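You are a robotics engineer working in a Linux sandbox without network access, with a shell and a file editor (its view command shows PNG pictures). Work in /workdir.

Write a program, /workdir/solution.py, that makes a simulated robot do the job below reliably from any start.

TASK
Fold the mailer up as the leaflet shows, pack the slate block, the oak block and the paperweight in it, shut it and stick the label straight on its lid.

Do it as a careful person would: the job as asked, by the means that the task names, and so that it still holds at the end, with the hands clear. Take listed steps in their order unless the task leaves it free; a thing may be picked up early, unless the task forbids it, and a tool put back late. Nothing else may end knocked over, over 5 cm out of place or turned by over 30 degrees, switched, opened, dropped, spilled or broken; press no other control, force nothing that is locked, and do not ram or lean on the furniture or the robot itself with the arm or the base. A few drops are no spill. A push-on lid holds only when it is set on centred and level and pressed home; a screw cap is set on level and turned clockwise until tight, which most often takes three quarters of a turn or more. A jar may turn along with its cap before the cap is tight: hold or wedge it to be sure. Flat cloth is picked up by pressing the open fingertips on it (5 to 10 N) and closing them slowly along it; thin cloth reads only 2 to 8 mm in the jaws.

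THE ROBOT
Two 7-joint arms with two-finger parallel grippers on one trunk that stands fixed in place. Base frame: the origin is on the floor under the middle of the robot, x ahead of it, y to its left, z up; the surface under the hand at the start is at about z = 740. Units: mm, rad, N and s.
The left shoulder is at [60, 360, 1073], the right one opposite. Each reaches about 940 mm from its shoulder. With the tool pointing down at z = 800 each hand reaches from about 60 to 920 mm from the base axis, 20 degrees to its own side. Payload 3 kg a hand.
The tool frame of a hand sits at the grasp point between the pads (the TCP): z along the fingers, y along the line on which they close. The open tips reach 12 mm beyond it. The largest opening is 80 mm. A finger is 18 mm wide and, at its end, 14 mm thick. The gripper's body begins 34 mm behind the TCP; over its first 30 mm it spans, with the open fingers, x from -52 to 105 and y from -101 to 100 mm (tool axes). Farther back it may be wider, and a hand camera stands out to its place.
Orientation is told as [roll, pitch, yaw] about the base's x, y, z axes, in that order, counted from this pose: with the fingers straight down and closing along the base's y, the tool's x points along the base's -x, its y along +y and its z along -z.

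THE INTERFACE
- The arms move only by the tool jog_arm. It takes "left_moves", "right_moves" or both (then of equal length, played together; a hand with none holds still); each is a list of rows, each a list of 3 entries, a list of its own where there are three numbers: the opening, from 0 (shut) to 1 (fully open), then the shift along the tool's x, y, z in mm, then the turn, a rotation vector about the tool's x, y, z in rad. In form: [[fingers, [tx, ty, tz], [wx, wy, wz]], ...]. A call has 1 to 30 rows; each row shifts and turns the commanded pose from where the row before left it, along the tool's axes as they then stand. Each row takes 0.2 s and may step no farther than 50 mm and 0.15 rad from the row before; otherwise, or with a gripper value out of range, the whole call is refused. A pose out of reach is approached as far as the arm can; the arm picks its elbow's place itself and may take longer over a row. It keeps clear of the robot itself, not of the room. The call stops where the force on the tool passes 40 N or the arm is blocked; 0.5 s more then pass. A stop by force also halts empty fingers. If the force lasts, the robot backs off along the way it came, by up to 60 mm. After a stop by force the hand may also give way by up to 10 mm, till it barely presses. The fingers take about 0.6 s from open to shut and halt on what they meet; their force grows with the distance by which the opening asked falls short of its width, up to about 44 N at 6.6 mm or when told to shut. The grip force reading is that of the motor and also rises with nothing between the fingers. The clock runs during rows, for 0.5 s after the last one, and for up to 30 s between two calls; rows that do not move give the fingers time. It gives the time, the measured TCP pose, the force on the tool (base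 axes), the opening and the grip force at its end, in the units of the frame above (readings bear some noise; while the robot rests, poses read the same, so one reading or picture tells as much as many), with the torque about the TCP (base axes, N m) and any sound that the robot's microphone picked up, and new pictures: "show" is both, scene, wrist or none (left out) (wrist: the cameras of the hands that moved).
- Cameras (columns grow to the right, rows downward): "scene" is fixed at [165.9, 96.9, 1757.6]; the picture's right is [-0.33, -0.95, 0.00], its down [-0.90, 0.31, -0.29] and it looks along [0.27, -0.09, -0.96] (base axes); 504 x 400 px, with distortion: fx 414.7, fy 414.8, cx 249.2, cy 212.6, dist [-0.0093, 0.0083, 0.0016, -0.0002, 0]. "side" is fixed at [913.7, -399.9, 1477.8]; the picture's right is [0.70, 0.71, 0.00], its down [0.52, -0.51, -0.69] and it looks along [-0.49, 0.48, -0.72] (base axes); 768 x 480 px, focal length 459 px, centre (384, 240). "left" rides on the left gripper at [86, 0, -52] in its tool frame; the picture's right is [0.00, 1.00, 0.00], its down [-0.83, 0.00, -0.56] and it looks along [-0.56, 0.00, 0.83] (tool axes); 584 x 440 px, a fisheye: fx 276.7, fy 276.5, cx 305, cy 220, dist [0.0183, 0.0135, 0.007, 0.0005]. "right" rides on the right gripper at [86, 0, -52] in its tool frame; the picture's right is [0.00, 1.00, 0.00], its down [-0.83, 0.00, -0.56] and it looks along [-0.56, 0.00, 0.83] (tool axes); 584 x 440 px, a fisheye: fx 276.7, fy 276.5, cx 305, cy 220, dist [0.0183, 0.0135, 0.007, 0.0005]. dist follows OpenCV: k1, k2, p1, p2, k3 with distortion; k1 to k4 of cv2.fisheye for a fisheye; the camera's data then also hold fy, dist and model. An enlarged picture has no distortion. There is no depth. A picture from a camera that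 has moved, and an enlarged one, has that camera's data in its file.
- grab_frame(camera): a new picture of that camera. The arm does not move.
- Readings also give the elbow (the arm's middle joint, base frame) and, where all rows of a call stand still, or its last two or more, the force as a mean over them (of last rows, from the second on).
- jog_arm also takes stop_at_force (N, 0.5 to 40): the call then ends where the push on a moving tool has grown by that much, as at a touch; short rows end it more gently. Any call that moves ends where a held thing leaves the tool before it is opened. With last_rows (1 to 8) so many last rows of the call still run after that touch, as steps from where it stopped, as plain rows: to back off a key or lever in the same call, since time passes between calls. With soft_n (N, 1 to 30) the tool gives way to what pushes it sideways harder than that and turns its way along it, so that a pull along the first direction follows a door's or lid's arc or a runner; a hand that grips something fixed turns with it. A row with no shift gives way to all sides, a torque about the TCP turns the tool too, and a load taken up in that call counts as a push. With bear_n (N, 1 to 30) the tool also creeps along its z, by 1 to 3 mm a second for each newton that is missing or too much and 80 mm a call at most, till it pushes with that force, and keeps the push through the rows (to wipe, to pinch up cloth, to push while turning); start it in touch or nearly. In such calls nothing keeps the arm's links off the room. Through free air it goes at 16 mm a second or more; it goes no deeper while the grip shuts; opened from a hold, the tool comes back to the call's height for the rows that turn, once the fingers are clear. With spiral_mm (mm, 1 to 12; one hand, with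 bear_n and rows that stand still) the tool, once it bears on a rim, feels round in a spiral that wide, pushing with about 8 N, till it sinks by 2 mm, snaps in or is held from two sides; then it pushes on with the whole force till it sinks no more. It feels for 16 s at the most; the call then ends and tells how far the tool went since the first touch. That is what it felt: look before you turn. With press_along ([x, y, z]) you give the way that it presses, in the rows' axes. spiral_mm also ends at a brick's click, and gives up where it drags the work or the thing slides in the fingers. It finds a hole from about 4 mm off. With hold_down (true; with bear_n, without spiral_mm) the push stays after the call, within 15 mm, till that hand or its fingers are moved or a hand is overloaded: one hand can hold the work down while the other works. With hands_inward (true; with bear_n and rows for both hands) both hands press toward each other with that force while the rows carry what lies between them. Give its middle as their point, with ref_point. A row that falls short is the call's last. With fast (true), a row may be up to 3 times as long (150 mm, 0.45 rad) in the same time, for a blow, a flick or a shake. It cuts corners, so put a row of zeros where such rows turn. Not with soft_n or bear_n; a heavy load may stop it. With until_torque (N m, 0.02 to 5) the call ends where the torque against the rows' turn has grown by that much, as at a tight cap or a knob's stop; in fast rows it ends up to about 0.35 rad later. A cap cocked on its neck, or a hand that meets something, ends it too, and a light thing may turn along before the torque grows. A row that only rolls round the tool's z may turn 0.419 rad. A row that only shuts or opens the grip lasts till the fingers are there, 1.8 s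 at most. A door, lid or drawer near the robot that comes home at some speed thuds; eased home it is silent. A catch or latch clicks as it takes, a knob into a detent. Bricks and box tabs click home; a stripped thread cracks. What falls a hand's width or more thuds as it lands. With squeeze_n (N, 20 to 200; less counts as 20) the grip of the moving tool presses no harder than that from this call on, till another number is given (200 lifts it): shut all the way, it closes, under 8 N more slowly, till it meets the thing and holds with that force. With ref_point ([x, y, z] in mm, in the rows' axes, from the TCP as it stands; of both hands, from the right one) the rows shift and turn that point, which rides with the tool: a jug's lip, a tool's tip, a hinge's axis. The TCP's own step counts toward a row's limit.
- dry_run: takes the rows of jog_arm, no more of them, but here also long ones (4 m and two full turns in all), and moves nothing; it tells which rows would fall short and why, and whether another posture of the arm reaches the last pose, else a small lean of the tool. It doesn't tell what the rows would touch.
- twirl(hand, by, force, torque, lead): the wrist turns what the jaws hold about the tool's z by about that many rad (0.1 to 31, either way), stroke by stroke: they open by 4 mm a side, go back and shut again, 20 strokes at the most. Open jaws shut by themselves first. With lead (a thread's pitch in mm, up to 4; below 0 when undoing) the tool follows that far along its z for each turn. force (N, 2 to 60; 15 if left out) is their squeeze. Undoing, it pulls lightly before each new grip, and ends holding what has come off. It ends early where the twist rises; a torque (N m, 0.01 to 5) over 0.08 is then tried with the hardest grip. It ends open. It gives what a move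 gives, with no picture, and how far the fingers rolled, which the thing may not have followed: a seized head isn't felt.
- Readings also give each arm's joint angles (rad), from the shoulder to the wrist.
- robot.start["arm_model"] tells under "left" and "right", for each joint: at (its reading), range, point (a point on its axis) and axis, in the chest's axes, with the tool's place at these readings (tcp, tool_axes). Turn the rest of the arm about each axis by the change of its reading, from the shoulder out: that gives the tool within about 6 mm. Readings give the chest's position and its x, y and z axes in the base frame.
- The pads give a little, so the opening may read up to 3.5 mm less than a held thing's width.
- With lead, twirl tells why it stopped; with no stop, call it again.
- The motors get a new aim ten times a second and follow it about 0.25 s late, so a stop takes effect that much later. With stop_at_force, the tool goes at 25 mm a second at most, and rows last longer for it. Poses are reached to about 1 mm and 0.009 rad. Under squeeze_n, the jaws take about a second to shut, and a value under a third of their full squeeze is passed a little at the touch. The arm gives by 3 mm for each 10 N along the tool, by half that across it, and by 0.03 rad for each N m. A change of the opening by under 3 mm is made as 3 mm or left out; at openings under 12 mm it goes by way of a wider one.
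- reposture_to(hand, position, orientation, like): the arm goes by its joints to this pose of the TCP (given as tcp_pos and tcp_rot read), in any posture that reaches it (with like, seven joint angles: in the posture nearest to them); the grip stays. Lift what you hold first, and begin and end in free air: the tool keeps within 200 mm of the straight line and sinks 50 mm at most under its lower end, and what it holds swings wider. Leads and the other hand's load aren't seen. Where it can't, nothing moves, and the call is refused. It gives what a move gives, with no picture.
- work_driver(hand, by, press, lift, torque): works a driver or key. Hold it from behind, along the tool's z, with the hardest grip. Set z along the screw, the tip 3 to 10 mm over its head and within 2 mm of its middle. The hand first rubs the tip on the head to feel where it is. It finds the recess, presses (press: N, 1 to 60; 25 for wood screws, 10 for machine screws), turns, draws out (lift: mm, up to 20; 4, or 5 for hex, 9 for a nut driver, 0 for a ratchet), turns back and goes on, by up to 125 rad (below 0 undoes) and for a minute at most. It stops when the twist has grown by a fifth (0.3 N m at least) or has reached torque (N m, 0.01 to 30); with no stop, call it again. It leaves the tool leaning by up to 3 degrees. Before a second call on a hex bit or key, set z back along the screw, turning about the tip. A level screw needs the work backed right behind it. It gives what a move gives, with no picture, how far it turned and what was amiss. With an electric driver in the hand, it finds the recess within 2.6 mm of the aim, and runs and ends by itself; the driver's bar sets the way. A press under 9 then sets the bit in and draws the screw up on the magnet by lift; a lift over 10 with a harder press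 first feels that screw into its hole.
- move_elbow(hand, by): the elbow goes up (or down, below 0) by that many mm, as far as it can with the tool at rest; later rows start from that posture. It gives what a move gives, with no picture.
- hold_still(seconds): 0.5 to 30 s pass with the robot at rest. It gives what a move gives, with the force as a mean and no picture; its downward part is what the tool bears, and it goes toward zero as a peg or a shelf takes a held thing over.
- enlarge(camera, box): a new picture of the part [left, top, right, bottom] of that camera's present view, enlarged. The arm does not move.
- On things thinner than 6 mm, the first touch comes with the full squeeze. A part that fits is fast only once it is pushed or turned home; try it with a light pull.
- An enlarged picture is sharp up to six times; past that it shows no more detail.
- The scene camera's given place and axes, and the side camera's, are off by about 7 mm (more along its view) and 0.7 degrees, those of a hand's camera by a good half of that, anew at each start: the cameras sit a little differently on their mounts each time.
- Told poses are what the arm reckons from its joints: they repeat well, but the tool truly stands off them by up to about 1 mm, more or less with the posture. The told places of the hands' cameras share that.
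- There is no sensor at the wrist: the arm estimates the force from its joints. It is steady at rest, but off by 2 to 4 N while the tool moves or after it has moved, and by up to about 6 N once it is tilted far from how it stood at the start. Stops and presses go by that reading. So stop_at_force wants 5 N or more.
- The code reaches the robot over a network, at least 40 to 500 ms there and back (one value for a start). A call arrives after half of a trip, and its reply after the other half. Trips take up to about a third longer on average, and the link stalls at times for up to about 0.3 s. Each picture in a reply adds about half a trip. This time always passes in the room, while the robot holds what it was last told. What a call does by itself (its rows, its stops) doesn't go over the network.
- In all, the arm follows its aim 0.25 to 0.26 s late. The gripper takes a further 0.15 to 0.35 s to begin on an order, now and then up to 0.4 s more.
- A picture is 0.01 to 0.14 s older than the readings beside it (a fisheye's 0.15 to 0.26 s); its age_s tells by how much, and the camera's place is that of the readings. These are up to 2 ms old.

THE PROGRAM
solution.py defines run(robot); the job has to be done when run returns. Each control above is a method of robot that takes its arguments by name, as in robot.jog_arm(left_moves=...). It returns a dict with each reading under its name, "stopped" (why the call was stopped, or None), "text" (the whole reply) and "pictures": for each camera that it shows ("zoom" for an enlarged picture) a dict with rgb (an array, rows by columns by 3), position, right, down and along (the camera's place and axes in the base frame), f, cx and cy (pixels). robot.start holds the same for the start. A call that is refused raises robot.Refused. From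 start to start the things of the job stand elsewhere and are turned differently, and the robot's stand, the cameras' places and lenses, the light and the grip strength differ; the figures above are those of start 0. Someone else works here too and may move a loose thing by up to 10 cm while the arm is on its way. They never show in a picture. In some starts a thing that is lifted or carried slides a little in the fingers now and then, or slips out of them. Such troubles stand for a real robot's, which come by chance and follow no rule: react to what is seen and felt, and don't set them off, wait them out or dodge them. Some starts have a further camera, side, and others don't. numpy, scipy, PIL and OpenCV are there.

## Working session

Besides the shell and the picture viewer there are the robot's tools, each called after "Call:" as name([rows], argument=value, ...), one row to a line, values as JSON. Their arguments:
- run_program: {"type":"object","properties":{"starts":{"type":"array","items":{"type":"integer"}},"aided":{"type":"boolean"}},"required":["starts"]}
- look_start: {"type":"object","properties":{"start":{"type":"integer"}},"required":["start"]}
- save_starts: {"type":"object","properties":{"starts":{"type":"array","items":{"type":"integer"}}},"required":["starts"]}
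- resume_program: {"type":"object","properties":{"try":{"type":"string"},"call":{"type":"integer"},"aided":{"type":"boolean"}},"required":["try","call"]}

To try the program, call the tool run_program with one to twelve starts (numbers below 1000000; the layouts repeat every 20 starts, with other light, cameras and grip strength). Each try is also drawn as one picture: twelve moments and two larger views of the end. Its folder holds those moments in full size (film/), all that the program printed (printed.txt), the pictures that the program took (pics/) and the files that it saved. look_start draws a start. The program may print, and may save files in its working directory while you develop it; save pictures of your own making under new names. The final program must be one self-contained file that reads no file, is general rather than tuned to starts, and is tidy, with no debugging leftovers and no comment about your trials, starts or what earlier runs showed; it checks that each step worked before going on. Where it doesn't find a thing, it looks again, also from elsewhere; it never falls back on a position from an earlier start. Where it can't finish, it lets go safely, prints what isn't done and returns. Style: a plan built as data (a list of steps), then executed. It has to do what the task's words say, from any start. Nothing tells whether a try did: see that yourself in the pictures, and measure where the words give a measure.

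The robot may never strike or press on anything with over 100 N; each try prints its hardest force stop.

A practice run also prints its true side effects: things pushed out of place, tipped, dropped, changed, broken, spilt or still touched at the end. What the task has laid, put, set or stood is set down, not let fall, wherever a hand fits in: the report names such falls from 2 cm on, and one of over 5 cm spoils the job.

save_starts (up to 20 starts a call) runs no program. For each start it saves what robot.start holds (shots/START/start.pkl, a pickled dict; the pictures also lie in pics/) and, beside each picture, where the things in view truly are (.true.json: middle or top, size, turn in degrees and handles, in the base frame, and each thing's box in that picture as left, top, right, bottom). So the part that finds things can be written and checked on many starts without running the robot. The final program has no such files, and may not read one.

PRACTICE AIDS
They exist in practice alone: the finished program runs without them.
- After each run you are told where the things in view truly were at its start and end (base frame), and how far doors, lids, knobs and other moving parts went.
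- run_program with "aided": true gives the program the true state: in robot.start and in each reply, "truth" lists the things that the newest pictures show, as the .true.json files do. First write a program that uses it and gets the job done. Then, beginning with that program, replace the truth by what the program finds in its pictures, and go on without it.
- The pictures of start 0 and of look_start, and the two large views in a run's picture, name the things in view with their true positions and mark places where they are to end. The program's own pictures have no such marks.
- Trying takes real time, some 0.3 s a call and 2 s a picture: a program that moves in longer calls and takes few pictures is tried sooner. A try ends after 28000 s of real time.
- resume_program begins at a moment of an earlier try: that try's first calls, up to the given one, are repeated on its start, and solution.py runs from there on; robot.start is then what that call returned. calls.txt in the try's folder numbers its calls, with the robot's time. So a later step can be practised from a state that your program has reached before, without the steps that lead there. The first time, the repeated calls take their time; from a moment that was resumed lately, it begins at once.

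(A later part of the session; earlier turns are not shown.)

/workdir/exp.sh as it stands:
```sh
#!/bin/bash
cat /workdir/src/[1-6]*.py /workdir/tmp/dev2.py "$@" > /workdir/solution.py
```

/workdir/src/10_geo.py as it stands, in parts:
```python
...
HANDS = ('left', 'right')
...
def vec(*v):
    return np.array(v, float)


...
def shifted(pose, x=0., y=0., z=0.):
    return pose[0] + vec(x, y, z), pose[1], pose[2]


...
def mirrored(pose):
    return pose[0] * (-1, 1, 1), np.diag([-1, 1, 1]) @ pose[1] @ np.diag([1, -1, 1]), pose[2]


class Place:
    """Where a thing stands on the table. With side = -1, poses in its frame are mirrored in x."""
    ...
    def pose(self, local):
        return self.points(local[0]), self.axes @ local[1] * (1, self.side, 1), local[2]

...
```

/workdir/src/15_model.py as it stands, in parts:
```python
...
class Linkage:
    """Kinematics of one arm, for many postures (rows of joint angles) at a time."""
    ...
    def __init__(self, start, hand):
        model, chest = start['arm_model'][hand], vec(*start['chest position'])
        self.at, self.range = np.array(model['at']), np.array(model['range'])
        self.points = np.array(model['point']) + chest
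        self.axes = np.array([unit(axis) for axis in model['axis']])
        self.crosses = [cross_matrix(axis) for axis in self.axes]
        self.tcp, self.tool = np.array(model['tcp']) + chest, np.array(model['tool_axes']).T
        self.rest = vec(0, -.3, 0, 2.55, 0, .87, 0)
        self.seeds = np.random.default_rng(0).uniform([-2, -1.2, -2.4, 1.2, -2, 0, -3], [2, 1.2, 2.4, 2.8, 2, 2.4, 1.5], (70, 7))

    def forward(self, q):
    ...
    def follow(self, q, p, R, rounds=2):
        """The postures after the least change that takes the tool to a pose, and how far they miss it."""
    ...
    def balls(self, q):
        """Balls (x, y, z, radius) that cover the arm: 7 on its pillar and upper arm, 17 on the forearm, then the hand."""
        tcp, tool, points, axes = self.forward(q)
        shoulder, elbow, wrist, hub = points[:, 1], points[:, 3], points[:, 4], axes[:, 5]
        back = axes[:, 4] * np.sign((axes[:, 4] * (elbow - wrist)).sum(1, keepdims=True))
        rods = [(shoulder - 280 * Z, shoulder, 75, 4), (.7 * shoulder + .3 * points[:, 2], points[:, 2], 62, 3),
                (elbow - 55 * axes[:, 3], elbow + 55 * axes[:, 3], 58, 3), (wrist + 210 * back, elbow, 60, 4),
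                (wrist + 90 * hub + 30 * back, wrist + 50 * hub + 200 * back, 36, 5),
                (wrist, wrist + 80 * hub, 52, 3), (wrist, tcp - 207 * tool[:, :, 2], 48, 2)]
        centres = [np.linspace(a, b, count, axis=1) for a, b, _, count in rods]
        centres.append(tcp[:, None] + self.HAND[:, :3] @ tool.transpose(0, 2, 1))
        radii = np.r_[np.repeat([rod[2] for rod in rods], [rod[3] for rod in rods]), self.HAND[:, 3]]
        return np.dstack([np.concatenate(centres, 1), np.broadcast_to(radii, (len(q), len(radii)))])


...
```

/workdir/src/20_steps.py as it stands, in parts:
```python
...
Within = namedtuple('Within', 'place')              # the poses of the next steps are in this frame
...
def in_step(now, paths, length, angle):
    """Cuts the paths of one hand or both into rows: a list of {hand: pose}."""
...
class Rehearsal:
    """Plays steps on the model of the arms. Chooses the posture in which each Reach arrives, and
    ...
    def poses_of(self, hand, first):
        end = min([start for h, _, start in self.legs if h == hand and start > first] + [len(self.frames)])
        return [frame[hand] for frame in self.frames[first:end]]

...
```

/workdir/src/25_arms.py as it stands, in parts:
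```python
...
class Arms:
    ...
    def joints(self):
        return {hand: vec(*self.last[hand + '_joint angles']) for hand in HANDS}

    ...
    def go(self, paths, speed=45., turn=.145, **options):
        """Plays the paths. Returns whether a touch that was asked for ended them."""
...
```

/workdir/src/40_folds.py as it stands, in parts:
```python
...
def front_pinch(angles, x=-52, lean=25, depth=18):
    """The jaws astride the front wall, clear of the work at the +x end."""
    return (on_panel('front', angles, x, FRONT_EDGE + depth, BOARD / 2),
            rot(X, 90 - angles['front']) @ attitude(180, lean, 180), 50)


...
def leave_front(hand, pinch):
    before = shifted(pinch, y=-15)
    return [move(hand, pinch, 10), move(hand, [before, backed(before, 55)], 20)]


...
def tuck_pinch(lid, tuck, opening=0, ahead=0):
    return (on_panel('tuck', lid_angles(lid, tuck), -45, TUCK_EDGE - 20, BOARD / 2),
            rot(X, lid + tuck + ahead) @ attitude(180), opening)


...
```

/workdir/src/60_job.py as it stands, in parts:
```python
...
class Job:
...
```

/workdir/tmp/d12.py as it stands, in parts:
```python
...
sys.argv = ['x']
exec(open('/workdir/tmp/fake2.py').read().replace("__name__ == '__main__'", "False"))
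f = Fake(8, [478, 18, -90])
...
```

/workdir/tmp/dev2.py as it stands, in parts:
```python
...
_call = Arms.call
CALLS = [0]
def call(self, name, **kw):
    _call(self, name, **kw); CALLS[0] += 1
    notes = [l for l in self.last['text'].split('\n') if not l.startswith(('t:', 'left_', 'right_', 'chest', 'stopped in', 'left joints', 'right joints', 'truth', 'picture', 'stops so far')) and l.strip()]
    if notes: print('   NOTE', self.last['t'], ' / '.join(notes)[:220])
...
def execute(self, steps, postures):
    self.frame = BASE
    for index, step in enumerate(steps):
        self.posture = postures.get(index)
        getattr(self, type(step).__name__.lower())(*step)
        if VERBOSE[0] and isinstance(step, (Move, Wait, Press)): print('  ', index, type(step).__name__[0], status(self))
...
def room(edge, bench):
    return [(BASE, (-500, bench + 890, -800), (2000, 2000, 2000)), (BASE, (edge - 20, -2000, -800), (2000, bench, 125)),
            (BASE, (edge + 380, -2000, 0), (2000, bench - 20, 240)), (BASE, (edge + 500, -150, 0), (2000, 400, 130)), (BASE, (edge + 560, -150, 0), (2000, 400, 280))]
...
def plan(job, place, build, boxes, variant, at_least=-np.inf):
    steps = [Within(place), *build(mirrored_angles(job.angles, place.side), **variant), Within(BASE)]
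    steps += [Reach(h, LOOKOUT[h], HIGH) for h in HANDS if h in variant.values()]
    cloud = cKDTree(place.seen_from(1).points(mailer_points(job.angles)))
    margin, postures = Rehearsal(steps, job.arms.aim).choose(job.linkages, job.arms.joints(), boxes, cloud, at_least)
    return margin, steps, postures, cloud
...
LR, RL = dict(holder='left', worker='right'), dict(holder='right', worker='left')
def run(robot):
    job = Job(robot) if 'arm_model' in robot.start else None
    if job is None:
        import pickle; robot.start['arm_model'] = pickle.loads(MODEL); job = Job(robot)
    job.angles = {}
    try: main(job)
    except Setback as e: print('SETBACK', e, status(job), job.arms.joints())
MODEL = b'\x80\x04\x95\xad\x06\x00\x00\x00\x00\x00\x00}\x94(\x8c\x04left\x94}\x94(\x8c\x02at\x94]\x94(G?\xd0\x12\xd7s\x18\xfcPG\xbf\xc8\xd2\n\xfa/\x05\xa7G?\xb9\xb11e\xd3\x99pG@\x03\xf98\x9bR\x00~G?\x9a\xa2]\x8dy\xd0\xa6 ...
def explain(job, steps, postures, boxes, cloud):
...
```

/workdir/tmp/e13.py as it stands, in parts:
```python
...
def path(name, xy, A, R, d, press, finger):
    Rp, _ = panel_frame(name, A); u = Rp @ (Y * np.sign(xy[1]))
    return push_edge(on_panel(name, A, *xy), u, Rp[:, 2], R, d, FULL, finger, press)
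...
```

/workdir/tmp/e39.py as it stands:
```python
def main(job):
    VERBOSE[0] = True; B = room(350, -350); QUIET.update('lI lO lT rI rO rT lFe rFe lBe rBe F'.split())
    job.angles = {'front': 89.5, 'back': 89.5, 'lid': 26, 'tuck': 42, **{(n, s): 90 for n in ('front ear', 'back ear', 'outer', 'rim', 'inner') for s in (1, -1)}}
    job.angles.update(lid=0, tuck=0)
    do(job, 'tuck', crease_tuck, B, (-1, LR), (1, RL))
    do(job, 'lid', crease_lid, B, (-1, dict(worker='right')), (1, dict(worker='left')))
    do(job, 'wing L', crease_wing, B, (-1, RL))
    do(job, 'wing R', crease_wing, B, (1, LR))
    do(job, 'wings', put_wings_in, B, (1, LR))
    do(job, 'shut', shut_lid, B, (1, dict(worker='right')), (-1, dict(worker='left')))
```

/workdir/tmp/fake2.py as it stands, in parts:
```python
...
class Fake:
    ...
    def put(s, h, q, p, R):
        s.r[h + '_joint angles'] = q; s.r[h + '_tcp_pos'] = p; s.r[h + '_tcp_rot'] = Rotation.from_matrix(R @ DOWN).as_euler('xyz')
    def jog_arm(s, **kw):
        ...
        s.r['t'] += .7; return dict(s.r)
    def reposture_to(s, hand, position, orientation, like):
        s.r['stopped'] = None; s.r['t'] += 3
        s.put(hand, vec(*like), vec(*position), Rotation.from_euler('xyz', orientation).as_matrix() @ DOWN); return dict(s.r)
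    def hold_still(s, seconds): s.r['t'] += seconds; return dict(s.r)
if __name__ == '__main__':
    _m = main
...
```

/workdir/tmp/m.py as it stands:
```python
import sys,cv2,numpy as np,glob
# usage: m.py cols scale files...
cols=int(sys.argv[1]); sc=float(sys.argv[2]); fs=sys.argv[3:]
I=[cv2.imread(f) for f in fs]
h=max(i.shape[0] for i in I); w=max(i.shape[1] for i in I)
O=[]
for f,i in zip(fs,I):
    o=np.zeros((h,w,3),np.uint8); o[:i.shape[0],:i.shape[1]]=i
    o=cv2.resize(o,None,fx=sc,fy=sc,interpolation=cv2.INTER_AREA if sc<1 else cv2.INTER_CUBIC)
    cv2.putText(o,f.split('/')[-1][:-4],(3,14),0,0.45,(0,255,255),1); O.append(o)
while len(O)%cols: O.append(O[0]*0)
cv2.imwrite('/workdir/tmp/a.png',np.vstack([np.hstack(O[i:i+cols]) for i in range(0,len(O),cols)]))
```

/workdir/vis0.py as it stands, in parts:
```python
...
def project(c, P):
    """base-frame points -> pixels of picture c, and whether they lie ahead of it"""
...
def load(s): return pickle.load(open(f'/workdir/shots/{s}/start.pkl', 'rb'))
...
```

Call:
run_program(starts=[8], aided=true)

```text
start 8: the program ran to its end; ended at 173 s after 181 calls; force stops 0; side effects: none; picture: runs/061_start8/film.png
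truly, at the start (base frame, mm): mailer middle [555.0, 78.0, 741.0], turned -90.0 degrees; slate block middle [777.0, -94.0, 748.0], turned -9.0 degrees; mailer inside top [559.0, 78.0, 743.0], turned -90.0 degrees; oak block middle [777.0, -162.0, 748.0], turned 4.0 degrees; paperweight middle [607.0, -241.0, 749.0], turned -11.0 degrees; label middle [692.0, 383.0, 815.0], turned -107.0 degrees; mailer left front ear middle [473.0, 191.0, 741.0], turned to -0.0 degrees (shut 90.0, open 0.0); mailer left outer wall middle [556.0, 205.0, 741.0], turned to -0.0 degrees (shut 90.0, open 0.0); mailer left wall top middle [556.0, 242.0, 741.0], turned to -0.0 degrees (shut 90.0, open 0.0); mailer left inner wall middle [557.0, 278.0, 741.0], turned to -0.0 degrees (shut 90.0, open 0.0); mailer front wall middle [471.0, 78.0, 741.0], turned to 0.0 degrees (shut 90.0, open 0.0); mailer left back ear middle [640.0, 190.0, 741.0], turned to 0.0 degrees (shut 90.0, open 0.0); mailer back wall middle [640.0, 77.0, 741.0], turned to -0.0 degrees (shut 90.0, open 0.0); mailer right inner wall middle [554.0, -122.0, 741.0], turned to -0.0 degrees (shut 90.0, open 0.0); mailer right wall top middle [554.0, -86.0, 741.0], turned to -0.0 degrees (shut 90.0, open 0.0); mailer right outer wall middle [554.0, -49.0, 741.0], turned to -0.0 degrees (shut 90.0, open 0.0)
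truly, at the end (base frame, mm): mailer middle [555.0, 78.0, 741.0], turned -90.0 degrees; slate block middle [777.0, -94.0, 748.0], turned -9.0 degrees; mailer inside top [559.0, 78.0, 743.0], turned -90.0 degrees; oak block middle [777.0, -162.0, 748.0], turned 4.0 degrees; paperweight middle [607.0, -241.0, 749.0], turned -11.0 degrees; label middle [692.0, 383.0, 815.0], turned -107.0 degrees; mailer left outer wall middle [556.0, 205.0, 741.0], turned to -0.0 degrees (shut 90.0, open 0.0); mailer front wall middle [471.0, 78.0, 741.0], turned to 0.0 degrees (shut 90.0, open 0.0); mailer left front ear middle [473.0, 191.0, 741.0], turned to -0.0 degrees (shut 90.0, open 0.0); mailer back wall middle [640.0, 77.0, 741.0], turned to -0.0 degrees (shut 90.0, open 0.0); mailer left back ear middle [640.0, 190.0, 741.0], turned to 0.0 degrees (shut 90.0, open 0.0); mailer left wall top middle [556.0, 242.0, 741.0], turned to -0.0 degrees (shut 90.0, open 0.0); polishing cloth middle [485.0, -504.0, 861.0], its own corners [[386.0, -397.0, 861.0], [375.0, -591.0, 861.0], [572.0, -604.0, 862.0], [583.0, -410.0, 862.0]], 100% lying open; mailer left inner wall middle [557.0, 278.0, 741.0], turned to -0.0 degrees (shut 90.0, open 0.0); mailer right inner wall middle [554.0, -122.0, 741.0], turned to -0.0 degrees (shut 90.0, open 0.0); mailer right outer wall middle [554.0, -49.0, 741.0], turned to -0.0 degrees (shut 90.0, open 0.0)
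truly, parts that move: mailer left front ear turns from 90 (shut) to 0 (open) degrees: -0 at the start, -0 to -0 on the way, -0 at the end; mailer left outer wall turns from 90 (shut) to 0 (open) degrees: -0 at the start, -0 to -0 on the way, -0 at the end; mailer left wall top turns from 90 (shut) to 0 (open) degrees: -0 at the start, -0 to -0 on the way, -0 at the end; mailer left inner wall turns from 90 (shut) to 0 (open) degrees: -0 at the start, -0 to -0 on the way, -0 at the end; mailer front wall turns from 90 (shut) to 0 (open) degrees: 0 at the start, 0 to 0 on the way, 0 at the end; mailer left back ear turns from 90 (shut) to 0 (open) degrees: 0 at the start, 0 to 0 on the way, 0 at the end; mailer back wall turns from 90 (shut) to 0 (open) degrees: -0 at the start, -0 to -0 on the way, -0 at the end; mailer right inner wall turns from 90 (shut) to 0 (open) degrees: -0 at the start, -0 to -0 on the way, -0 at the end
{'left': array([ 0.3, -0.2,  0.1,  2.5,  0. ,  0.8,  0.3]), 'right': array([ 0.3, -0. ,  0.1,  2.1,  0. ,  1.1,  0.4])}
every row is in reach
right hand would fall short: row 14, 15, 16, 17, 18, 19, 20, 21, 22, 23, 24, 25, 26, 27, 28, 29, 30 (row 14: the arm would meet the other arm; short by 3.0 mm and 0.0 rad; no clear posture reaches the last pose from here; it does with the tool turned by [-0.122, -0.227, 0.017] rad about the base axe
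left hand would fall short: row 20, 23, 24, 25, 26, 27, 28, 29, 30 (row 20: the arm would meet the other arm; short by 12.0 mm and 0.0 rad; no clear posture reaches the last pose from here)
every row is in reach
every row is in reach
right hand would fall short: row 13, 14, 15, 16, 17, 18, 19, 20, 21, 22, 23, 24, 25, 26, 27, 28, 29, 30 (row 13: the arm would meet the other arm; short by 6.0 mm and 0.0 rad; no clear posture reaches the last pose from here; it does with the tool turned by [-0.262, -0.454, 0.035] rad about the base
left hand would fall short: row 21, 27, 28, 29, 30 (row 21: the arm would meet the other arm; short by 12.0 mm and 0.0 rad; no clear posture reaches the last pose from here)
right hand would fall short: row 16, 17, 18, 19, 20, 21, 22, 23, 24, 25, 26, 27, 28, 29, 30 (row 16: the arm would meet the other arm; short by 9.0 mm and 0.0 rad; no clear posture reaches the last pose from here; it does with the tool turned by [0.052, -0.436, 0.279] rad about the base axes)
every row is in reach
right hand would fall short: row 14, 15, 16, 17, 18, 19, 20, 21, 22, 23, 24, 25, 26, 27, 28, 29, 30 (row 14: the arm would meet the other arm; short by 12.0 mm and 0.0 rad; no clear posture reaches the last pose from here; it does with the tool turned by [-0.262, -0.454, 0.035] rad about the base ax
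```

```bash
cd /workdir && cat > tmp/d13.py <<'EOF'
import sys, re
sys.argv = ['x']
exec(open('/workdir/tmp/fake2.py').read().replace("__name__ == '__main__'", "False"))
f = Fake(8, [478, 18, -90]); log = pickle.load(open('/workdir/runs/061_start8/gaps.pkl', 'rb')); out = []
for J, mover, p, R, d, text in log:
    m = re.search(r'\(row (\d+): the arm would meet the other arm; short by ([\d.]+)', text)
    other = HANDS[mover == 'left']; ob = f.K[other].balls(J[other][None])[0]; q = J[mover][None]
    n = int(m[1]) if m else 30; least = []
    if not m and 'every row' not in text: continue
    for k in range(1, n + 1):
        q = f.K[mover].follow(q, p + d * (k - (float(m[2]) / 12 if m and k == n else 0)), R)[0]
        b = f.K[mover].balls(q)[0]
        D = np.linalg.norm(b[:, None, :3] - ob[None, :, :3], axis=2) - b[:, None, 3] - ob[None, :, 3]
        least.append((D.min(), *divmod(D.argmin(), len(ob))))
    g = least[-1] if m else min(least)
    out.append((bool(m), round(g[0]), int(g[1]), int(g[2]), round(min(least)[0])))
print('stopped', sorted(o[1:] for o in out if o[0]))
print('free', sorted(o[1:4] for o in out if not o[0]))
EOF
python3 tmp/d13.py
```

```text
stopped [(-53, 21, 26, -53), (-47, 21, 24, -47), (-46, 21, 27, -46), (-46, 32, 29, -46), (-44, 21, 24, -52), (-42, 33, 31, -47), (-37, 28, 29, -38), (-37, 29, 41, -37), (-34, 21, 24, -34), (-34, 29, 28, -47), (-32, 34, 31, -33), (-32, 34, 42, -33), (-31, 28, 32, -35), (-29, 14, 24, -29), (-29, 28, 30, -29), (-25, 28, 28, -25), (-23, 34, 30, -24), (-23, 40, 28, -25), (-22, 21, 26, -25), (-22, 29, 28, -22), (-22, 33, 29, -30), (-20, 35, 35, -20), (-19, 28, 40, -19), (-19, 34, 34, -19), (-18, 34, 33, -20), (-17, 21, 27, -17), (-17, 38, 28, -19), (-16, 35, 41, -16), (-14, 28, 28, -14), (-13, 28, 34, -13), (-11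, 21, 23, -11), (-11, 28, 28, -11), (-11, 28, 41, -12), (-10, 29, 41, -10), (-9, 28, 36, -9), (-9, 34, 35, -9), (-9, 41, 30, -9), (-9, 41, 33, -19), (-8, 35, 27, -8), (-7, 27, 35, -7), (-7, 35, 26, -7), (-6, 24, 15, -6), (-6, 24, 21, -6), (-6, 28, 27, -6), (-6, 38, 28, -6), (-5, 27, 41, -5), (-5, 28, 41, -5), (-4, 28, 35, -4), (-3, 23, 14, -3), (-3, 24, 21, -3), (-3, 24, 21, -3), (-3, 27, 35, -3), (-3, 35, 23, -3), (-2, 23, 24, -2), (-2, 24, 21, -2), (-2, 24, 21, -2), (-2, 24, 26, -2), (-2, 36, 28, -2), (-2, 41, 28, -3), (-1, 23, 21, -1), (-1, 24, 21, -1), (-1, 28, 27, -1), (-1, 28, 40, -1), (0, 23, 21, 0), (0, 27, 34, 0), (1, 24, 21, 1), (1, 28, 23, 1), (1, 34, 27, 1), (1, 35, 27, -7), (1, 37, 28, 1), (2, 24, 18, 2), (2, 29, 21, 2), (2, 35, 26, 2), (3, 26, 24, 3), (3, 26, 34, 3), (4, 23, 38, 4), (4, 24, 21, 4), (4, 24, 27, 4), (4, 27, 24, 4), (4, 27, 28, 4), (4, 27, 34, 4), (5, 23, 24, 5), (5, 23, 34, 5), (5, 23, 38, 5), (5, 24, 26, 5), (5, 28, 41, 5), (5, 35, 27, 5), (6, 23, 34, 6), (6, 38, 21, 6), (7, 24, 18, 7), (8, 27, 21, 8), (8, 34, 26, 8), (9, 24, 23, 9), (9, 26, 38, 9), (10, 34, 34, 10), (12, 38, 21, 12), (16, 34, 34, 16), (16, 35, 27, 16), (21, 28, 38, 21), (25, 27, 24, 25), (26, 24, 26, 26), (29, 27, 28, 29), (35, 28, 28, 35), (36, 41, 28, 36), (39, 39, 27, 35), (40, 39, 28, 40), (44, 26, 34, 44), (45, 26, 28, 45), (58, 35, 38, 58), (62, 35, 38, 62)]
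free [(-51, 34, 29), (-50, 34, 30), (-48, 28, 31), (-40, 35, 30), (-38, 28, 33), (-38, 35, 29), (-37, 41, 34), (-34, 29, 41), (-30, 34, 41), (-29, 27, 34), (-24, 42, 34), (-22, 38, 39), (-22, 39, 34), (-19, 34, 34), (-18, 31, 28), (-15, 16, 26), (-15, 38, 28), (-14, 34, 42), (-7, 28, 34)]
```

```bash
cd /workdir && python3 - <<'EOF'
s = open('/workdir/tmp/dev2.py').read()
s = s.replace("""def call(self, name, **kw):
    _call(self, name, **kw); CALLS[0] += 1
""", """LINK = {}
def call(self, name, **kw):
    before = self.joints(); poses = {h: self.pose(h) for h in HANDS}
    _call(self, name, **kw); CALLS[0] += 1
    for h in HANDS:
        q = np.array(kw['like']) if kw.get('hand') == h and 'like' in kw else None
        if kw.get(h + '_moves') and not self.last['stopped']:
            (p, R), q = poses[h], before[h]
            for o, d, w in kw[h + '_moves']:
                p = p + R @ d; R = R @ Rotation.from_rotvec(w).as_matrix(); q = LINK[h].follow(q[None], p, R)[0][0]
        if q is not None and abs(q - self.joints()[h]).max() > .2:
            print(f"   DEVIATES {self.last['t']} {name} {h} from {before[h].round(2).tolist()} model {q.round(2).tolist()} real {self.joints()[h].round(2).tolist()}")
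""")
s = s.replace("    job.angles = {}\n", "    job.angles = {}; LINK.update(job.linkages)\n")
s = s.replace("job.arms.joints())\nMODEL", "{h: q.round(2).tolist() for h, q in job.arms.joints().items()})\nMODEL")
open('/workdir/tmp/dev2.py', 'w').write(s)
EOF
./exp.sh tmp/e39.py && cat > tmp/d12.py <<'EOF'
import sys
sys.argv = ['x']
exec(open('/workdir/tmp/fake2.py').read().replace("__name__ == '__main__'", "False"))
f = Fake(8, [478, 18, -90]); job = Job(f); B = room(350, -350)
job.angles = {'front': 89.5, 'back': 89.5}
m, steps, postures, cloud = plan(job, Place(478, 18, -90, -1), crease_tuck, B, LR)
r = Rehearsal(steps, job.arms.aim)
for hand, index, first in r.legs[2:4]:
    q = postures[index][None]; last = None
    for p in r.poses_of(hand, first):
        if p is last: continue
        last = p; q = job.linkages[hand].follow(q, *p[:2])[0]; print(hand, p[0], p[1][:, 2].round(2).tolist(), q[0].round(2).tolist())
EOF
python3 tmp/d12.py
```

```text
left [ 410.7   91.1 1040. ] [0.01, -0.42, -0.91] [-0.2, -0.49, 0.72, 2.58, 0.92, 0.93, -1.65]
left [410.7  91.1 999.1] [0.01, -0.42, -0.91] [-0.2, -0.4, 0.77, 2.62, 0.97, 0.81, -1.7]
left [410.7  91.1 958.2] [0.01, -0.42, -0.91] [-0.21, -0.28, 0.82, 2.65, 1.01, 0.67, -1.77]
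left [410.7  91.1 917.4] [0.01, -0.42, -0.91] [-0.23, -0.12, 0.87, 2.66, 1.04, 0.51, -1.83]
left [410.7  91.1 876.5] [0.01, -0.42, -0.91] [-0.23, 0.07, 0.9, 2.65, 1.05, 0.33, -1.9]
left [410.7  91.1 835.6] [0.01, -0.42, -0.91] [-0.23, 0.27, 0.89, 2.62, 1.06, 0.16, -1.99]
left [411.1  70.  790.3] [0.01, -0.42, -0.91] [-0.16, 0.52, 0.86, 2.55, 1.04, -0.03, -2.04]
left [426.1  70.  790.3] [0.01, -0.42, -0.91] [-0.11, 0.5, 0.79, 2.51, 1.0, 0.01, -2.01]
left [410.9  81.6 815.2] [0.01, -0.42, -0.91] [-0.19, 0.38, 0.88, 2.59, 1.05, 0.07, -2.01]
left [410.6  93.2 840.1] [0.01, -0.42, -0.91] [-0.24, 0.25, 0.9, 2.63, 1.06, 0.18, -1.98]
left [410.6  93.2 890.1] [0.01, -0.42, -0.91] [-0.27, -0.0, 0.92, 2.66, 1.05, 0.39, -1.88]
left [410.6  93.2 940.1] [0.01, -0.42, -0.91] [-0.28, -0.23, 0.91, 2.65, 1.05, 0.62, -1.81]
left [410.6  93.2 990. ] [0.01, -0.42, -0.91] [-0.27, -0.41, 0.85, 2.63, 1.01, 0.81, -1.74]
left [ 410.6   93.2 1040. ] [0.01, -0.42, -0.91] [-0.27, -0.52, 0.78, 2.58, 0.96, 0.97, -1.68]
right [ 529.5  -27.  1040. ] [0.0, 0.0, -1.0] [1.61, 0.21, -1.04, 2.01, 0.22, 1.04, -1.1]
right [529.5 -27.  995. ] [0.0, 0.0, -1.0] [1.57, 0.3, -1.0, 2.05, 0.31, 0.95, -1.17]
right [529.5 -27.  950. ] [0.0, 0.0, -1.0] [1.51, 0.38, -0.94, 2.09, 0.4, 0.87, -1.23]
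right [528.8 -27.  949.7] [0.1, 0.0, -0.99] [1.59, 0.35, -0.98, 2.16, 0.35, 0.72, -1.18]
right [528.1 -27.  949.3] [0.21, 0.0, -0.98] [1.67, 0.34, -1.03, 2.23, 0.29, 0.58, -1.12]
right [526.2 -27.  947.2] [0.37, 0.0, -0.93] [1.8, 0.37, -1.13, 2.34, 0.2, 0.36, -1.01]
right [523.3 -27.  944. ] [0.51, 0.0, -0.86] [1.9, 0.44, -1.19, 2.41, 0.17, 0.18, -0.92]
right [520.4 -27.  940.8] [0.63, 0.0, -0.78] [1.97, 0.56, -1.23, 2.47, 0.19, 0.01, -0.84]
right [517.5 -27.  935.8] [0.74, 0.0, -0.67] [2.01, 0.72, -1.22, 2.51, 0.24, -0.15, -0.75]
right [514.5 -27.  930.9] [0.84, 0.0, -0.54] [2.05, 0.91, -1.2, 2.54, 0.32, -0.28, -0.66]
right [512.2 -27.  924.1] [0.92, 0.0, -0.39] [2.09, 1.15, -1.17, 2.54, 0.45, -0.37, -0.56]
right [509.9 -27.  917.4] [0.97, 0.0, -0.22] [2.16, 1.41, -1.14, 2.51, 0.61, -0.38, -0.46]
right [507.6 -27.  921.8] [0.93, 0.0, -0.38] [2.11, 1.17, -1.17, 2.54, 0.46, -0.37, -0.54]
right [505.3 -27.  926.2] [0.85, 0.0, -0.52] [2.08, 0.95, -1.2, 2.56, 0.34, -0.3, -0.63]
right [503.1 -27.  930.6] [0.76, 0.0, -0.65] [2.06, 0.76, -1.24, 2.55, 0.24, -0.18, -0.71]
right [500.8 -27.  934.9] [0.64, 0.0, -0.77] [2.04, 0.58, -1.26, 2.52, 0.17, -0.02, -0.78]
right [468.7 -27.  973.2] [0.64, 0.0, -0.77] [2.36, 0.57, -1.53, 2.59, 0.19, 0.08, -0.79]
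right [ 468.7  -27.  1006.6] [0.64, 0.0, -0.77] [2.49, 0.57, -1.68, 2.58, 0.19, 0.16, -0.82]
right [ 468.7  -27.  1040. ] [0.64, 0.0, -0.77] [2.6, 0.59, -1.82, 2.56, 0.19, 0.25, -0.86]
```

```bash
cd /workdir && python3 tmp/m.py 2 1.0 start0/pics/000_side.png runs/060_start8/film/03_470s.png
```

```text
(no output)
```

View /workdir/tmp/a.png

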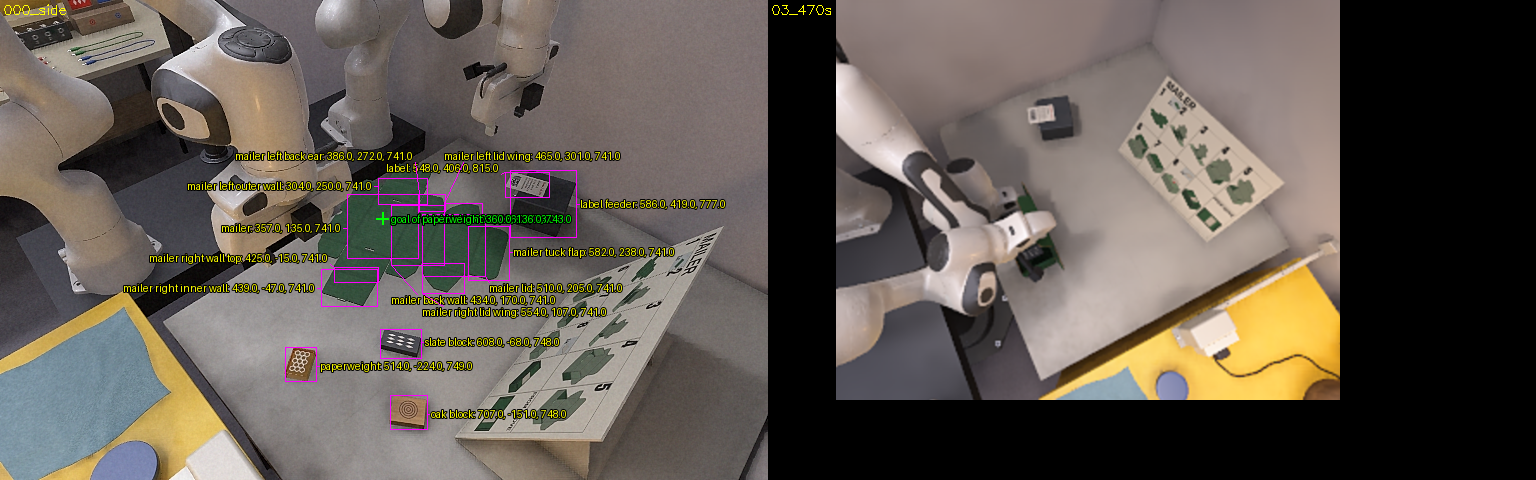

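```bash
cd /workdir && tail -12 runs/060_start8/calls.txt && cat > tmp/e41.py <<'EOF'
def dry(job, hand, poses, speed=12, turn=.1):
    rows = in_step(job.arms.aim, {hand: poses}, speed, turn); now = job.arms.aim[hand]; out = []
    for row in rows:
        p, R, o = row[hand]; out.append([o / 80, (now[1].T @ (p - now[0])).tolist(), Rotation.from_matrix(now[1].T @ R).as_rotvec().tolist()]); now = row[hand]
    return job.arms.robot.dry_run(**{hand + '_moves': out})['text'][:400]
def main(job):
    print({h: q.round(2).tolist() for h, q in job.arms.joints().items()}, job.arms.last['left_elbow'], job.arms.last['right_elbow'])
    P = Place(478, 18, -90, -1)
    poses = [P.pose(tuck_pinch(lid, tuck, ahead=3)) for lid, tuck in ((-3, 12), (-6, 25), (-9, 45), (-11, 65), (-12, 86))]
    for n in (3, 4, 5): print(n, dry(job, 'right', poses[:n]))
    job.frame = P; pinch = mirrored(front_pinch({'front': 89.5}))
    job.execute([Within(P), *leave_front('left', pinch)], {})
    job.arms.go({'left': [shifted(job.arms.aim['left'], 0, 200, 150)]})
    for n in (3, 4, 5): print(n, dry(job, 'right', poses[:n]))
EOF
./exp.sh tmp/e41.py
```

```text
215 448.0 s reposture_to
216 449.8 s jog_arm
217 452.9 s reposture_to
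218 455.2 s jog_arm
219 456.9 s jog_arm
220 458.4 s jog_arm
221 459.3 s jog_arm
222 463.3 s reposture_to
223 464.9 s jog_arm
224 466.2 s jog_arm
225 467.7 s jog_arm
226 470.2 s jog_arm
```

Call:
resume_program(try="060_start8", call=225, aided=true)

```text
start 8: the program ran to its end; ended at 474 s after 9 calls; force stops 0; side effects: gift mailer flap is still touched; picture: runs/062_start8/film.png
truly, at the start (base frame, mm): mailer middle [555.0, 78.0, 741.0], turned -90.0 degrees; slate block middle [777.0, -94.0, 748.0], turned -9.0 degrees; mailer inside top [559.0, 78.0, 743.0], turned -90.0 degrees; oak block middle [777.0, -162.0, 748.0], turned 4.0 degrees; paperweight middle [607.0, -241.0, 749.0], turned -11.0 degrees; label middle [692.0, 383.0, 815.0], turned -107.0 degrees; mailer left front ear middle [473.0, 191.0, 741.0], turned to -0.0 degrees (shut 90.0, open 0.0); mailer left outer wall middle [556.0, 205.0, 741.0], turned to -0.0 degrees (shut 90.0, open 0.0); mailer left wall top middle [556.0, 242.0, 741.0], turned to -0.0 degrees (shut 90.0, open 0.0); mailer left inner wall middle [557.0, 278.0, 741.0], turned to -0.0 degrees (shut 90.0, open 0.0); mailer front wall middle [471.0, 78.0, 741.0], turned to 0.0 degrees (shut 90.0, open 0.0); mailer left back ear middle [640.0, 190.0, 741.0], turned to 0.0 degrees (shut 90.0, open 0.0); mailer back wall middle [640.0, 77.0, 741.0], turned to -0.0 degrees (shut 90.0, open 0.0); mailer right inner wall middle [554.0, -122.0, 741.0], turned to -0.0 degrees (shut 90.0, open 0.0); mailer right wall top middle [554.0, -86.0, 741.0], turned to -0.0 degrees (shut 90.0, open 0.0); mailer right outer wall middle [554.0, -49.0, 741.0], turned to -0.0 degrees (shut 90.0, open 0.0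)
truly, at the end (base frame, mm): mailer middle [478.0, 18.0, 741.0], turned -90.0 degrees; slate block middle [471.0, -17.0, 751.0], turned -1.0 degrees; mailer inside top [482.0, 18.0, 743.0], turned -90.0 degrees; oak block middle [472.0, 71.0, 751.0], turned 0.0 degrees; paperweight middle [472.0, 27.0, 752.0], turned 0.0 degrees; label middle [692.0, 383.0, 815.0], turned -107.0 degrees; mailer tuck flap middle [530.0, 18.0, 938.0], turned to 0.0 degrees (shut 90.0, open 0.0); mailer lid middle [530.0, 18.0, 858.0], turned to 0.3 degrees (shut 90.0, open 0.0); mailer right lid wing middle [530.0, -88.0, 858.0], turned to -0.0 degrees (shut 90.0, open 0.0); mailer right wall top middle [478.0, -72.0, 809.0], turned to 84.9 degrees (shut 90.0, open 0.0); mailer left lid wing middle [530.0, 125.0, 858.0], turned to 0.0 degrees (shut 90.0, open 0.0); mailer back wall middle [530.0, 18.0, 775.0], turned to 89.7 degrees (shut 90.0, open 0.0); mailer right back ear middle [507.0, -72.0, 774.0], turned to 89.5 degrees (shut 90.0, open 0.0); mailer right inner wall middle [478.0, -68.0, 776.0], turned to 94.5 degrees (shut 90.0, open 0.0); mailer right outer wall middle [479.0, -76.0, 775.0], turned to 89.6 degrees (shut 90.0, open 0.0); mailer left wall top middle [478.0, 108.0, 808.0], turned to 90.9 degrees (shut 90.0, open 0.0)
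truly, parts that move: mailer left front ear turns from 90 (shut) to 0 (open) degrees: -0 at the start, -0 to -0 on the way, -0 at the end; mailer left outer wall turns from 90 (shut) to 0 (open) degrees: -0 at the start, -0 to 89.6 on the way, 89.6 at the end; mailer left wall top turns from 90 (shut) to 0 (open) degrees: -0 at the start, -0 to 91 on the way, 90.9 at the end; mailer left inner wall turns from 90 (shut) to 0 (open) degrees: -0 at the start, -0 to 88.5 on the way, 88.5 at the end; mailer front wall turns from 90 (shut) to 0 (open) degrees: 0 at the start, 0 to 89.8 on the way, 89.7 at the end; mailer left back ear turns from 90 (shut) to 0 (open) degrees: 0 at the start, 0 to 0 on the way, 0 at the end; mailer back wall turns from 90 (shut) to 0 (open) degrees: -0 at the start, -0 to 89.7 on the way, 89.7 at the end; mailer right inner wall turns from 90 (shut) to 0 (open) degrees: -0 at the start, -0 to 94.5 on the way, 94.5 at the end
{'left': [-0.06, 0.48, 0.75, 2.5, 1.08, 0.04, -2.05], 'right': [1.45, 0.35, -0.87, 2.09, 0.36, 0.86, -1.2]} [261.8, 316.0, 1325.1] [141.9, -208.9, 1351.0]
3 every row is in reach
4 right hand would fall short: row 9, 10, 11, 12 (row 9: the arm would meet the other arm; short by 3.0 mm and 0.07 rad; no clear posture reaches the last pose from here; it does with the tool turned by [0.105, 0.192, 0.157] rad about the base axes)
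5 right hand would fall short: row 9, 10, 11, 12, 13, 14, 15, 16 (row 9: the arm would meet the other arm; short by 3.0 mm and 0.07 rad; no clear posture reaches the last pose from here; it does with the tool turned by [0.0, -0.262, 0.0] rad about the base axes)
3 every row is in reach
4 every row is in reach
5 every row is in reach
```

```bash
cd /workdir && cat > tmp/d12.py <<'EOF'
import sys
sys.argv = ['x']
exec(open('/workdir/tmp/fake2.py').read().replace("__name__ == '__main__'", "False"))
f = Fake(8, [478, 18, -90]); P = Place(478, 18, -90, -1)
ql, qr = vec(-0.06, 0.48, 0.75, 2.5, 1.08, 0.04, -2.05), vec(1.45, 0.35, -0.87, 2.09, 0.36, 0.86, -1.2)
a = f.K['left'].balls(ql[None])[0]; print(f.K['left'].forward(ql[None])[0], f.K['left'].forward(ql[None])[2][0], a[19:24])
for lid, tuck in ((-3, 12), (-6, 25), (-9, 45), (-10, 55), (-11, 65), (-12, 76), (-12, 86)):
    qr = f.K['right'].follow(qr[None], *P.pose(tuck_pinch(lid, tuck, ahead=3))[:2], 6)[0][0]; b = f.K['right'].balls(qr[None])[0]
    D = np.linalg.norm(a[:, None, :3] - b[None, :, :3], axis=2) - a[:, None, 3] - b[None, :, 3]
    print(tuck, qr.round(2).tolist(), [(*map(int, divmod(k, len(b))), int(D.ravel()[k])) for k in np.argsort(D.ravel())[:4]], b[19], b[21])
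EOF
python3 tmp/d12.py; python3 tmp/m.py 1 2.0 runs/060_start8/film/03_470s.png
```

```text
[[426.6  68.5 792. ]] [[  60.   359.9 1073.1]
 [  60.   359.9 1073.1]
 [ 205.7  368.6 1353.4]
 [ 262.5  315.7 1325.5]
 [ 347.3  118.8  996.4]
 [ 347.3  118.8  996.4]
 [ 425.9  110.8  882.6]] [[347.3 118.8 996.4  52. ]
 [328.6 150.8 981.3  52. ]
 [310.  182.8 966.2  52. ]
 [347.3 118.8 996.4  48. ]
 [425.  156.1 979.6  48. ]]
12 [1.6, 0.31, -0.96, 2.23, 0.22, 0.57, -1.07] [(19, 21, 74), (22, 21, 78), (19, 34, 93), (22, 34, 97)] [ 409.7  -69.5 1135.8   52. ] [ 372.     0.6 1127.8   52. ]
25 [1.74, 0.32, -1.07, 2.34, 0.09, 0.35, -0.92] [(19, 21, 63), (22, 21, 67), (19, 34, 90), (27, 34, 91)] [ 383.7  -80.2 1112.8   52. ] [ 338.9  -16.4 1094.7   52. ]
45 [1.95, 0.53, -1.25, 2.47, -0.04, 0.0, -0.66] [(19, 21, 72), (38, 34, 72), (22, 21, 76), (19, 27, 78)] [ 348.5  -96.8 1067.9   52. ] [ 299.2  -48.  1027.9   52. ]
55 [2.02, 0.72, -1.28, 2.52, 0.01, -0.15, -0.56] [(38, 34, 60), (19, 26, 63), (19, 27, 65), (19, 23, 66)] [ 332.3 -101.8 1040.2   52. ] [286.8 -59.6 989.7  52. ]
65 [2.07, 0.94, -1.27, 2.55, 0.1, -0.28, -0.46] [(38, 34, 51), (19, 26, 52), (19, 23, 53), (19, 25, 55)] [ 319.9 -106.  1011.2   52. ] [280.8 -70.9 950.9  52. ]
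76 [2.12, 1.19, -1.24, 2.55, 0.23, -0.36, -0.34] [(38, 34, 44), (19, 26, 47), (19, 23, 48), (19, 25, 50)] [ 310.4 -109.9  977.9   52. ] [281.  -83.  908.5  52. ]
86 [2.19, 1.47, -1.2, 2.54, 0.39, -0.36, -0.23] [(38, 34, 43), (38, 33, 45), (38, 38, 51), (19, 26, 53)] [ 303.6 -112.6  944.    52. ] [286.1 -94.  868.2  52. ]
```

View /workdir/tmp/a.png

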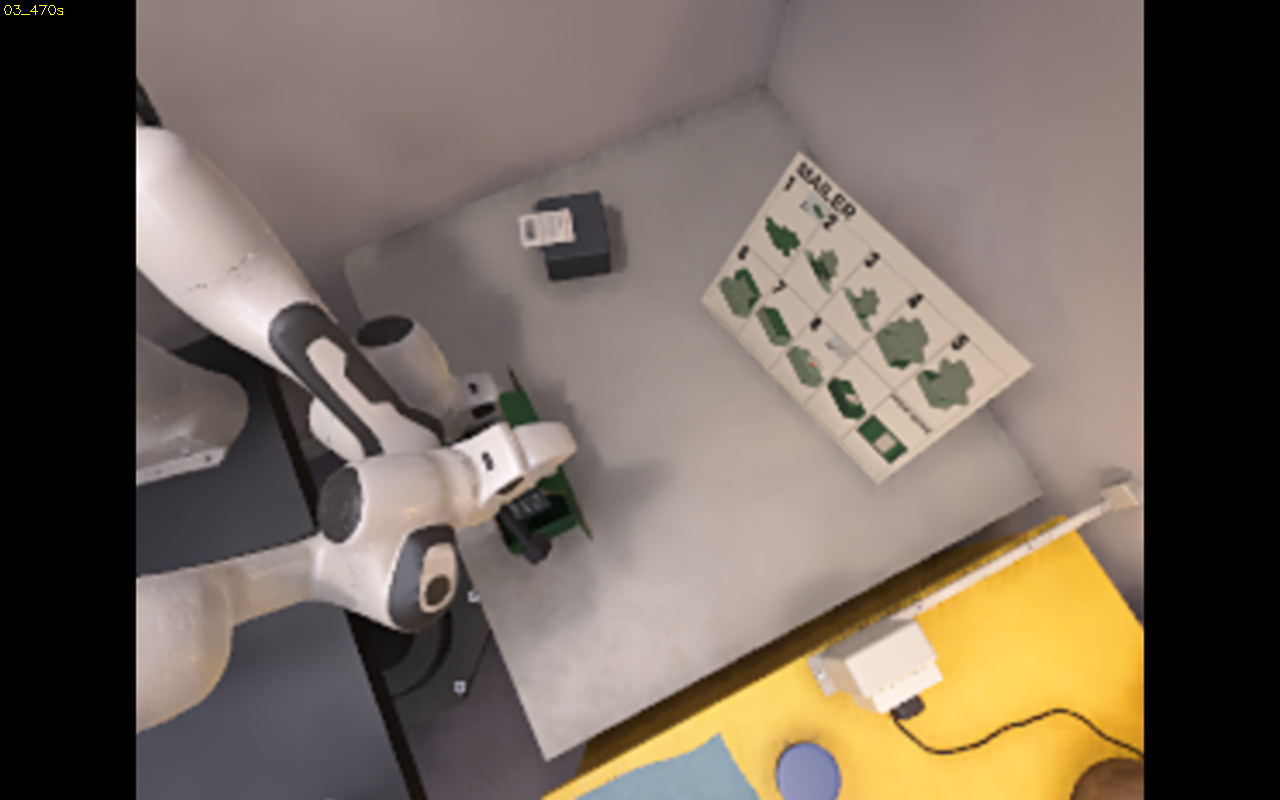

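```bash
cd /workdir && python3 - <<'EOF'
s = open('/workdir/src/15_model.py').read()
s = s.replace("points[:, 4], axes[:, 5]\n", "points[:, 4], self.handedness * axes[:, 5]\n")
s = s.replace("        self.rest = vec(", "        self.handedness = 1 if hand == 'right' else -1\n        self.rest = vec(")
open('/workdir/src/15_model.py', 'w').write(s)
EOF
./exp.sh tmp/e39.py; python3 tmp/d13.py | cut -c1-3000; cat > tmp/d14.py <<'EOF'
import sys
sys.argv = ['x']
exec(open('/workdir/tmp/fake2.py').read().replace("__name__ == '__main__'", "False"))
sys.path.insert(0, '/workdir'); import vis0
ims = []
for n in (0, 3):
  st = vis0.load(n)
  for cam in ('scene', 'side'):
    if cam not in st['pictures']: continue
    c = st['pictures'][cam]; im = c['rgb'][..., ::-1].copy()
    for h in HANDS:
        b = Linkage(st, h).balls(vec(*st[h + '_joint angles'])[None])[0]; uv, ok = vis0.project(c, b[:, :3])
        d = (b[:, :3] - c['position']) @ vec(*c['along'])
        for p, r in zip(uv, b[:, 3] * c['f'] / d):
            if abs(p).max() < 2000: cv2.circle(im, tuple(map(int, p)), int(abs(r)), (0, 0, 255), 1)
    cv2.imwrite(f'/workdir/tmp/v{len(ims)}.png', im); ims.append(im)
print(len(ims))
EOF
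python3 tmp/d14.py; python3 tmp/m.py 2 1.0 tmp/v0.png tmp/v1.png tmp/v2.png
```

```text
stopped [(-53, 21, 26, -53), (-47, 21, 24, -47), (-46, 21, 27, -46), (-46, 32, 29, -46), (-44, 21, 24, -52), (-42, 33, 31, -47), (-37, 28, 29, -38), (-37, 29, 41, -37), (-36, 21, 21, -36), (-36, 21, 23, -36), (-34, 21, 24, -34), (-34, 29, 28, -47), (-33, 21, 21, -33), (-32, 21, 24, -32), (-32, 34, 31, -33), (-32, 34, 42, -33), (-31, 28, 32, -35), (-30, 21, 14, -33), (-29, 14, 24, -29), (-29, 28, 30, -29), (-25, 14, 21, -25), (-25, 28, 28, -25), (-23, 34, 30, -24), (-23, 40, 28, -25), (-22, 21, 26, -25), (-22, 33, 29, -30), (-20, 35, 35, -20), (-19, 28, 40, -19), (-19, 34, 34, -19), (-16, 21, 21, -16), (-16, 35, 41, -16), (-15, 21, 21, -15), (-14, 28, 28, -14), (-13, 28, 34, -13), (-11, 21, 24, -11), (-11, 28, 28, -11), (-11, 28, 41, -12), (-10, 21, 21, -10), (-10, 29, 41, -10), (-9, 21, 21, -9), (-9, 28, 36, -9), (-9, 34, 35, -9), (-9, 41, 30, -9), (-9, 41, 33, -19), (-8, 35, 27, -8), (-7, 21, 21, -7), (-7, 27, 35, -7), (-7, 35, 26, -7), (-6, 24, 15, -6), (-6, 24, 21, -6), (-6, 28, 27, -6), (-6, 38, 28, -6), (-5, 27, 41, -5), (-5, 28, 41, -5), (-3, 23, 14, -3), (-3, 24, 21, -3), (-3, 24, 21, -3), (-3, 27, 35, -3), (-3, 35, 23, -3), (-2, 23, 24, -2), (-2, 24, 21, -2), (-2, 24, 21, -2), (-2, 24, 21, -2), (-2, 24, 21, -2), (-2, 36, 28, -2), (-2, 41, 28, -3), (-1, 23, 21, -1), (-1, 24, 21, -1), (-1, 28, 27, -1), (-1, 28, 40, -1), (0, 23, 21, 0), (0, 24, 14, 0), (0, 24, 21, 0), (0, 26, 21, 0), (0, 27, 34, 0), (1, 21, 21, 1), (1, 24, 21, 1), (1, 28, 23, 1), (1, 34, 27, 1), (1, 37, 28, 1), (2, 24, 18, 2), (2, 29, 21, 2), (2, 35, 26, 2), (3, 26, 24, 3), (3, 26, 34, 3), (4, 23, 38, 4), (4, 24, 21, 4), (4, 24, 27, 4), (4, 27, 21, 4), (4, 27, 24, 4), (4, 27, 28, 4), (4, 27, 34, 4), (4, 34, 21,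 4), (5, 23, 24, 5), (5, 23, 34, 5), (5, 23, 38, 5), (5, 24, 21, 5), (6, 23, 34, 6), (6, 35, 21, 6), (6, 38, 21, 6), (7, 21, 21, 7), (7, 24, 18, 7), (8, 27, 21, 8), (8, 34, 26, 8), (10, 34, 21, 10), (11, 28, 21, 11), (12, 34, 21, 12), (12, 34, 21, 12), (12, 38, 21, 12), (14, 21, 34, 14)]
free [(-51, 34, 29), (-50, 34, 30), (-48, 28, 31), (-46, 21, 14), (-40, 35, 30), (-38, 28, 33), (-38, 35, 29), (-37, 41, 34), (-34, 29, 41), (-30, 34, 41), (-29, 27, 34), (-24, 42, 34), (-22, 38, 39), (-22, 39, 34), (-19, 34, 34), (-18, 31, 28), (-15, 16, 26), (-14, 34, 42), (-7, 28, 34)]
4
```

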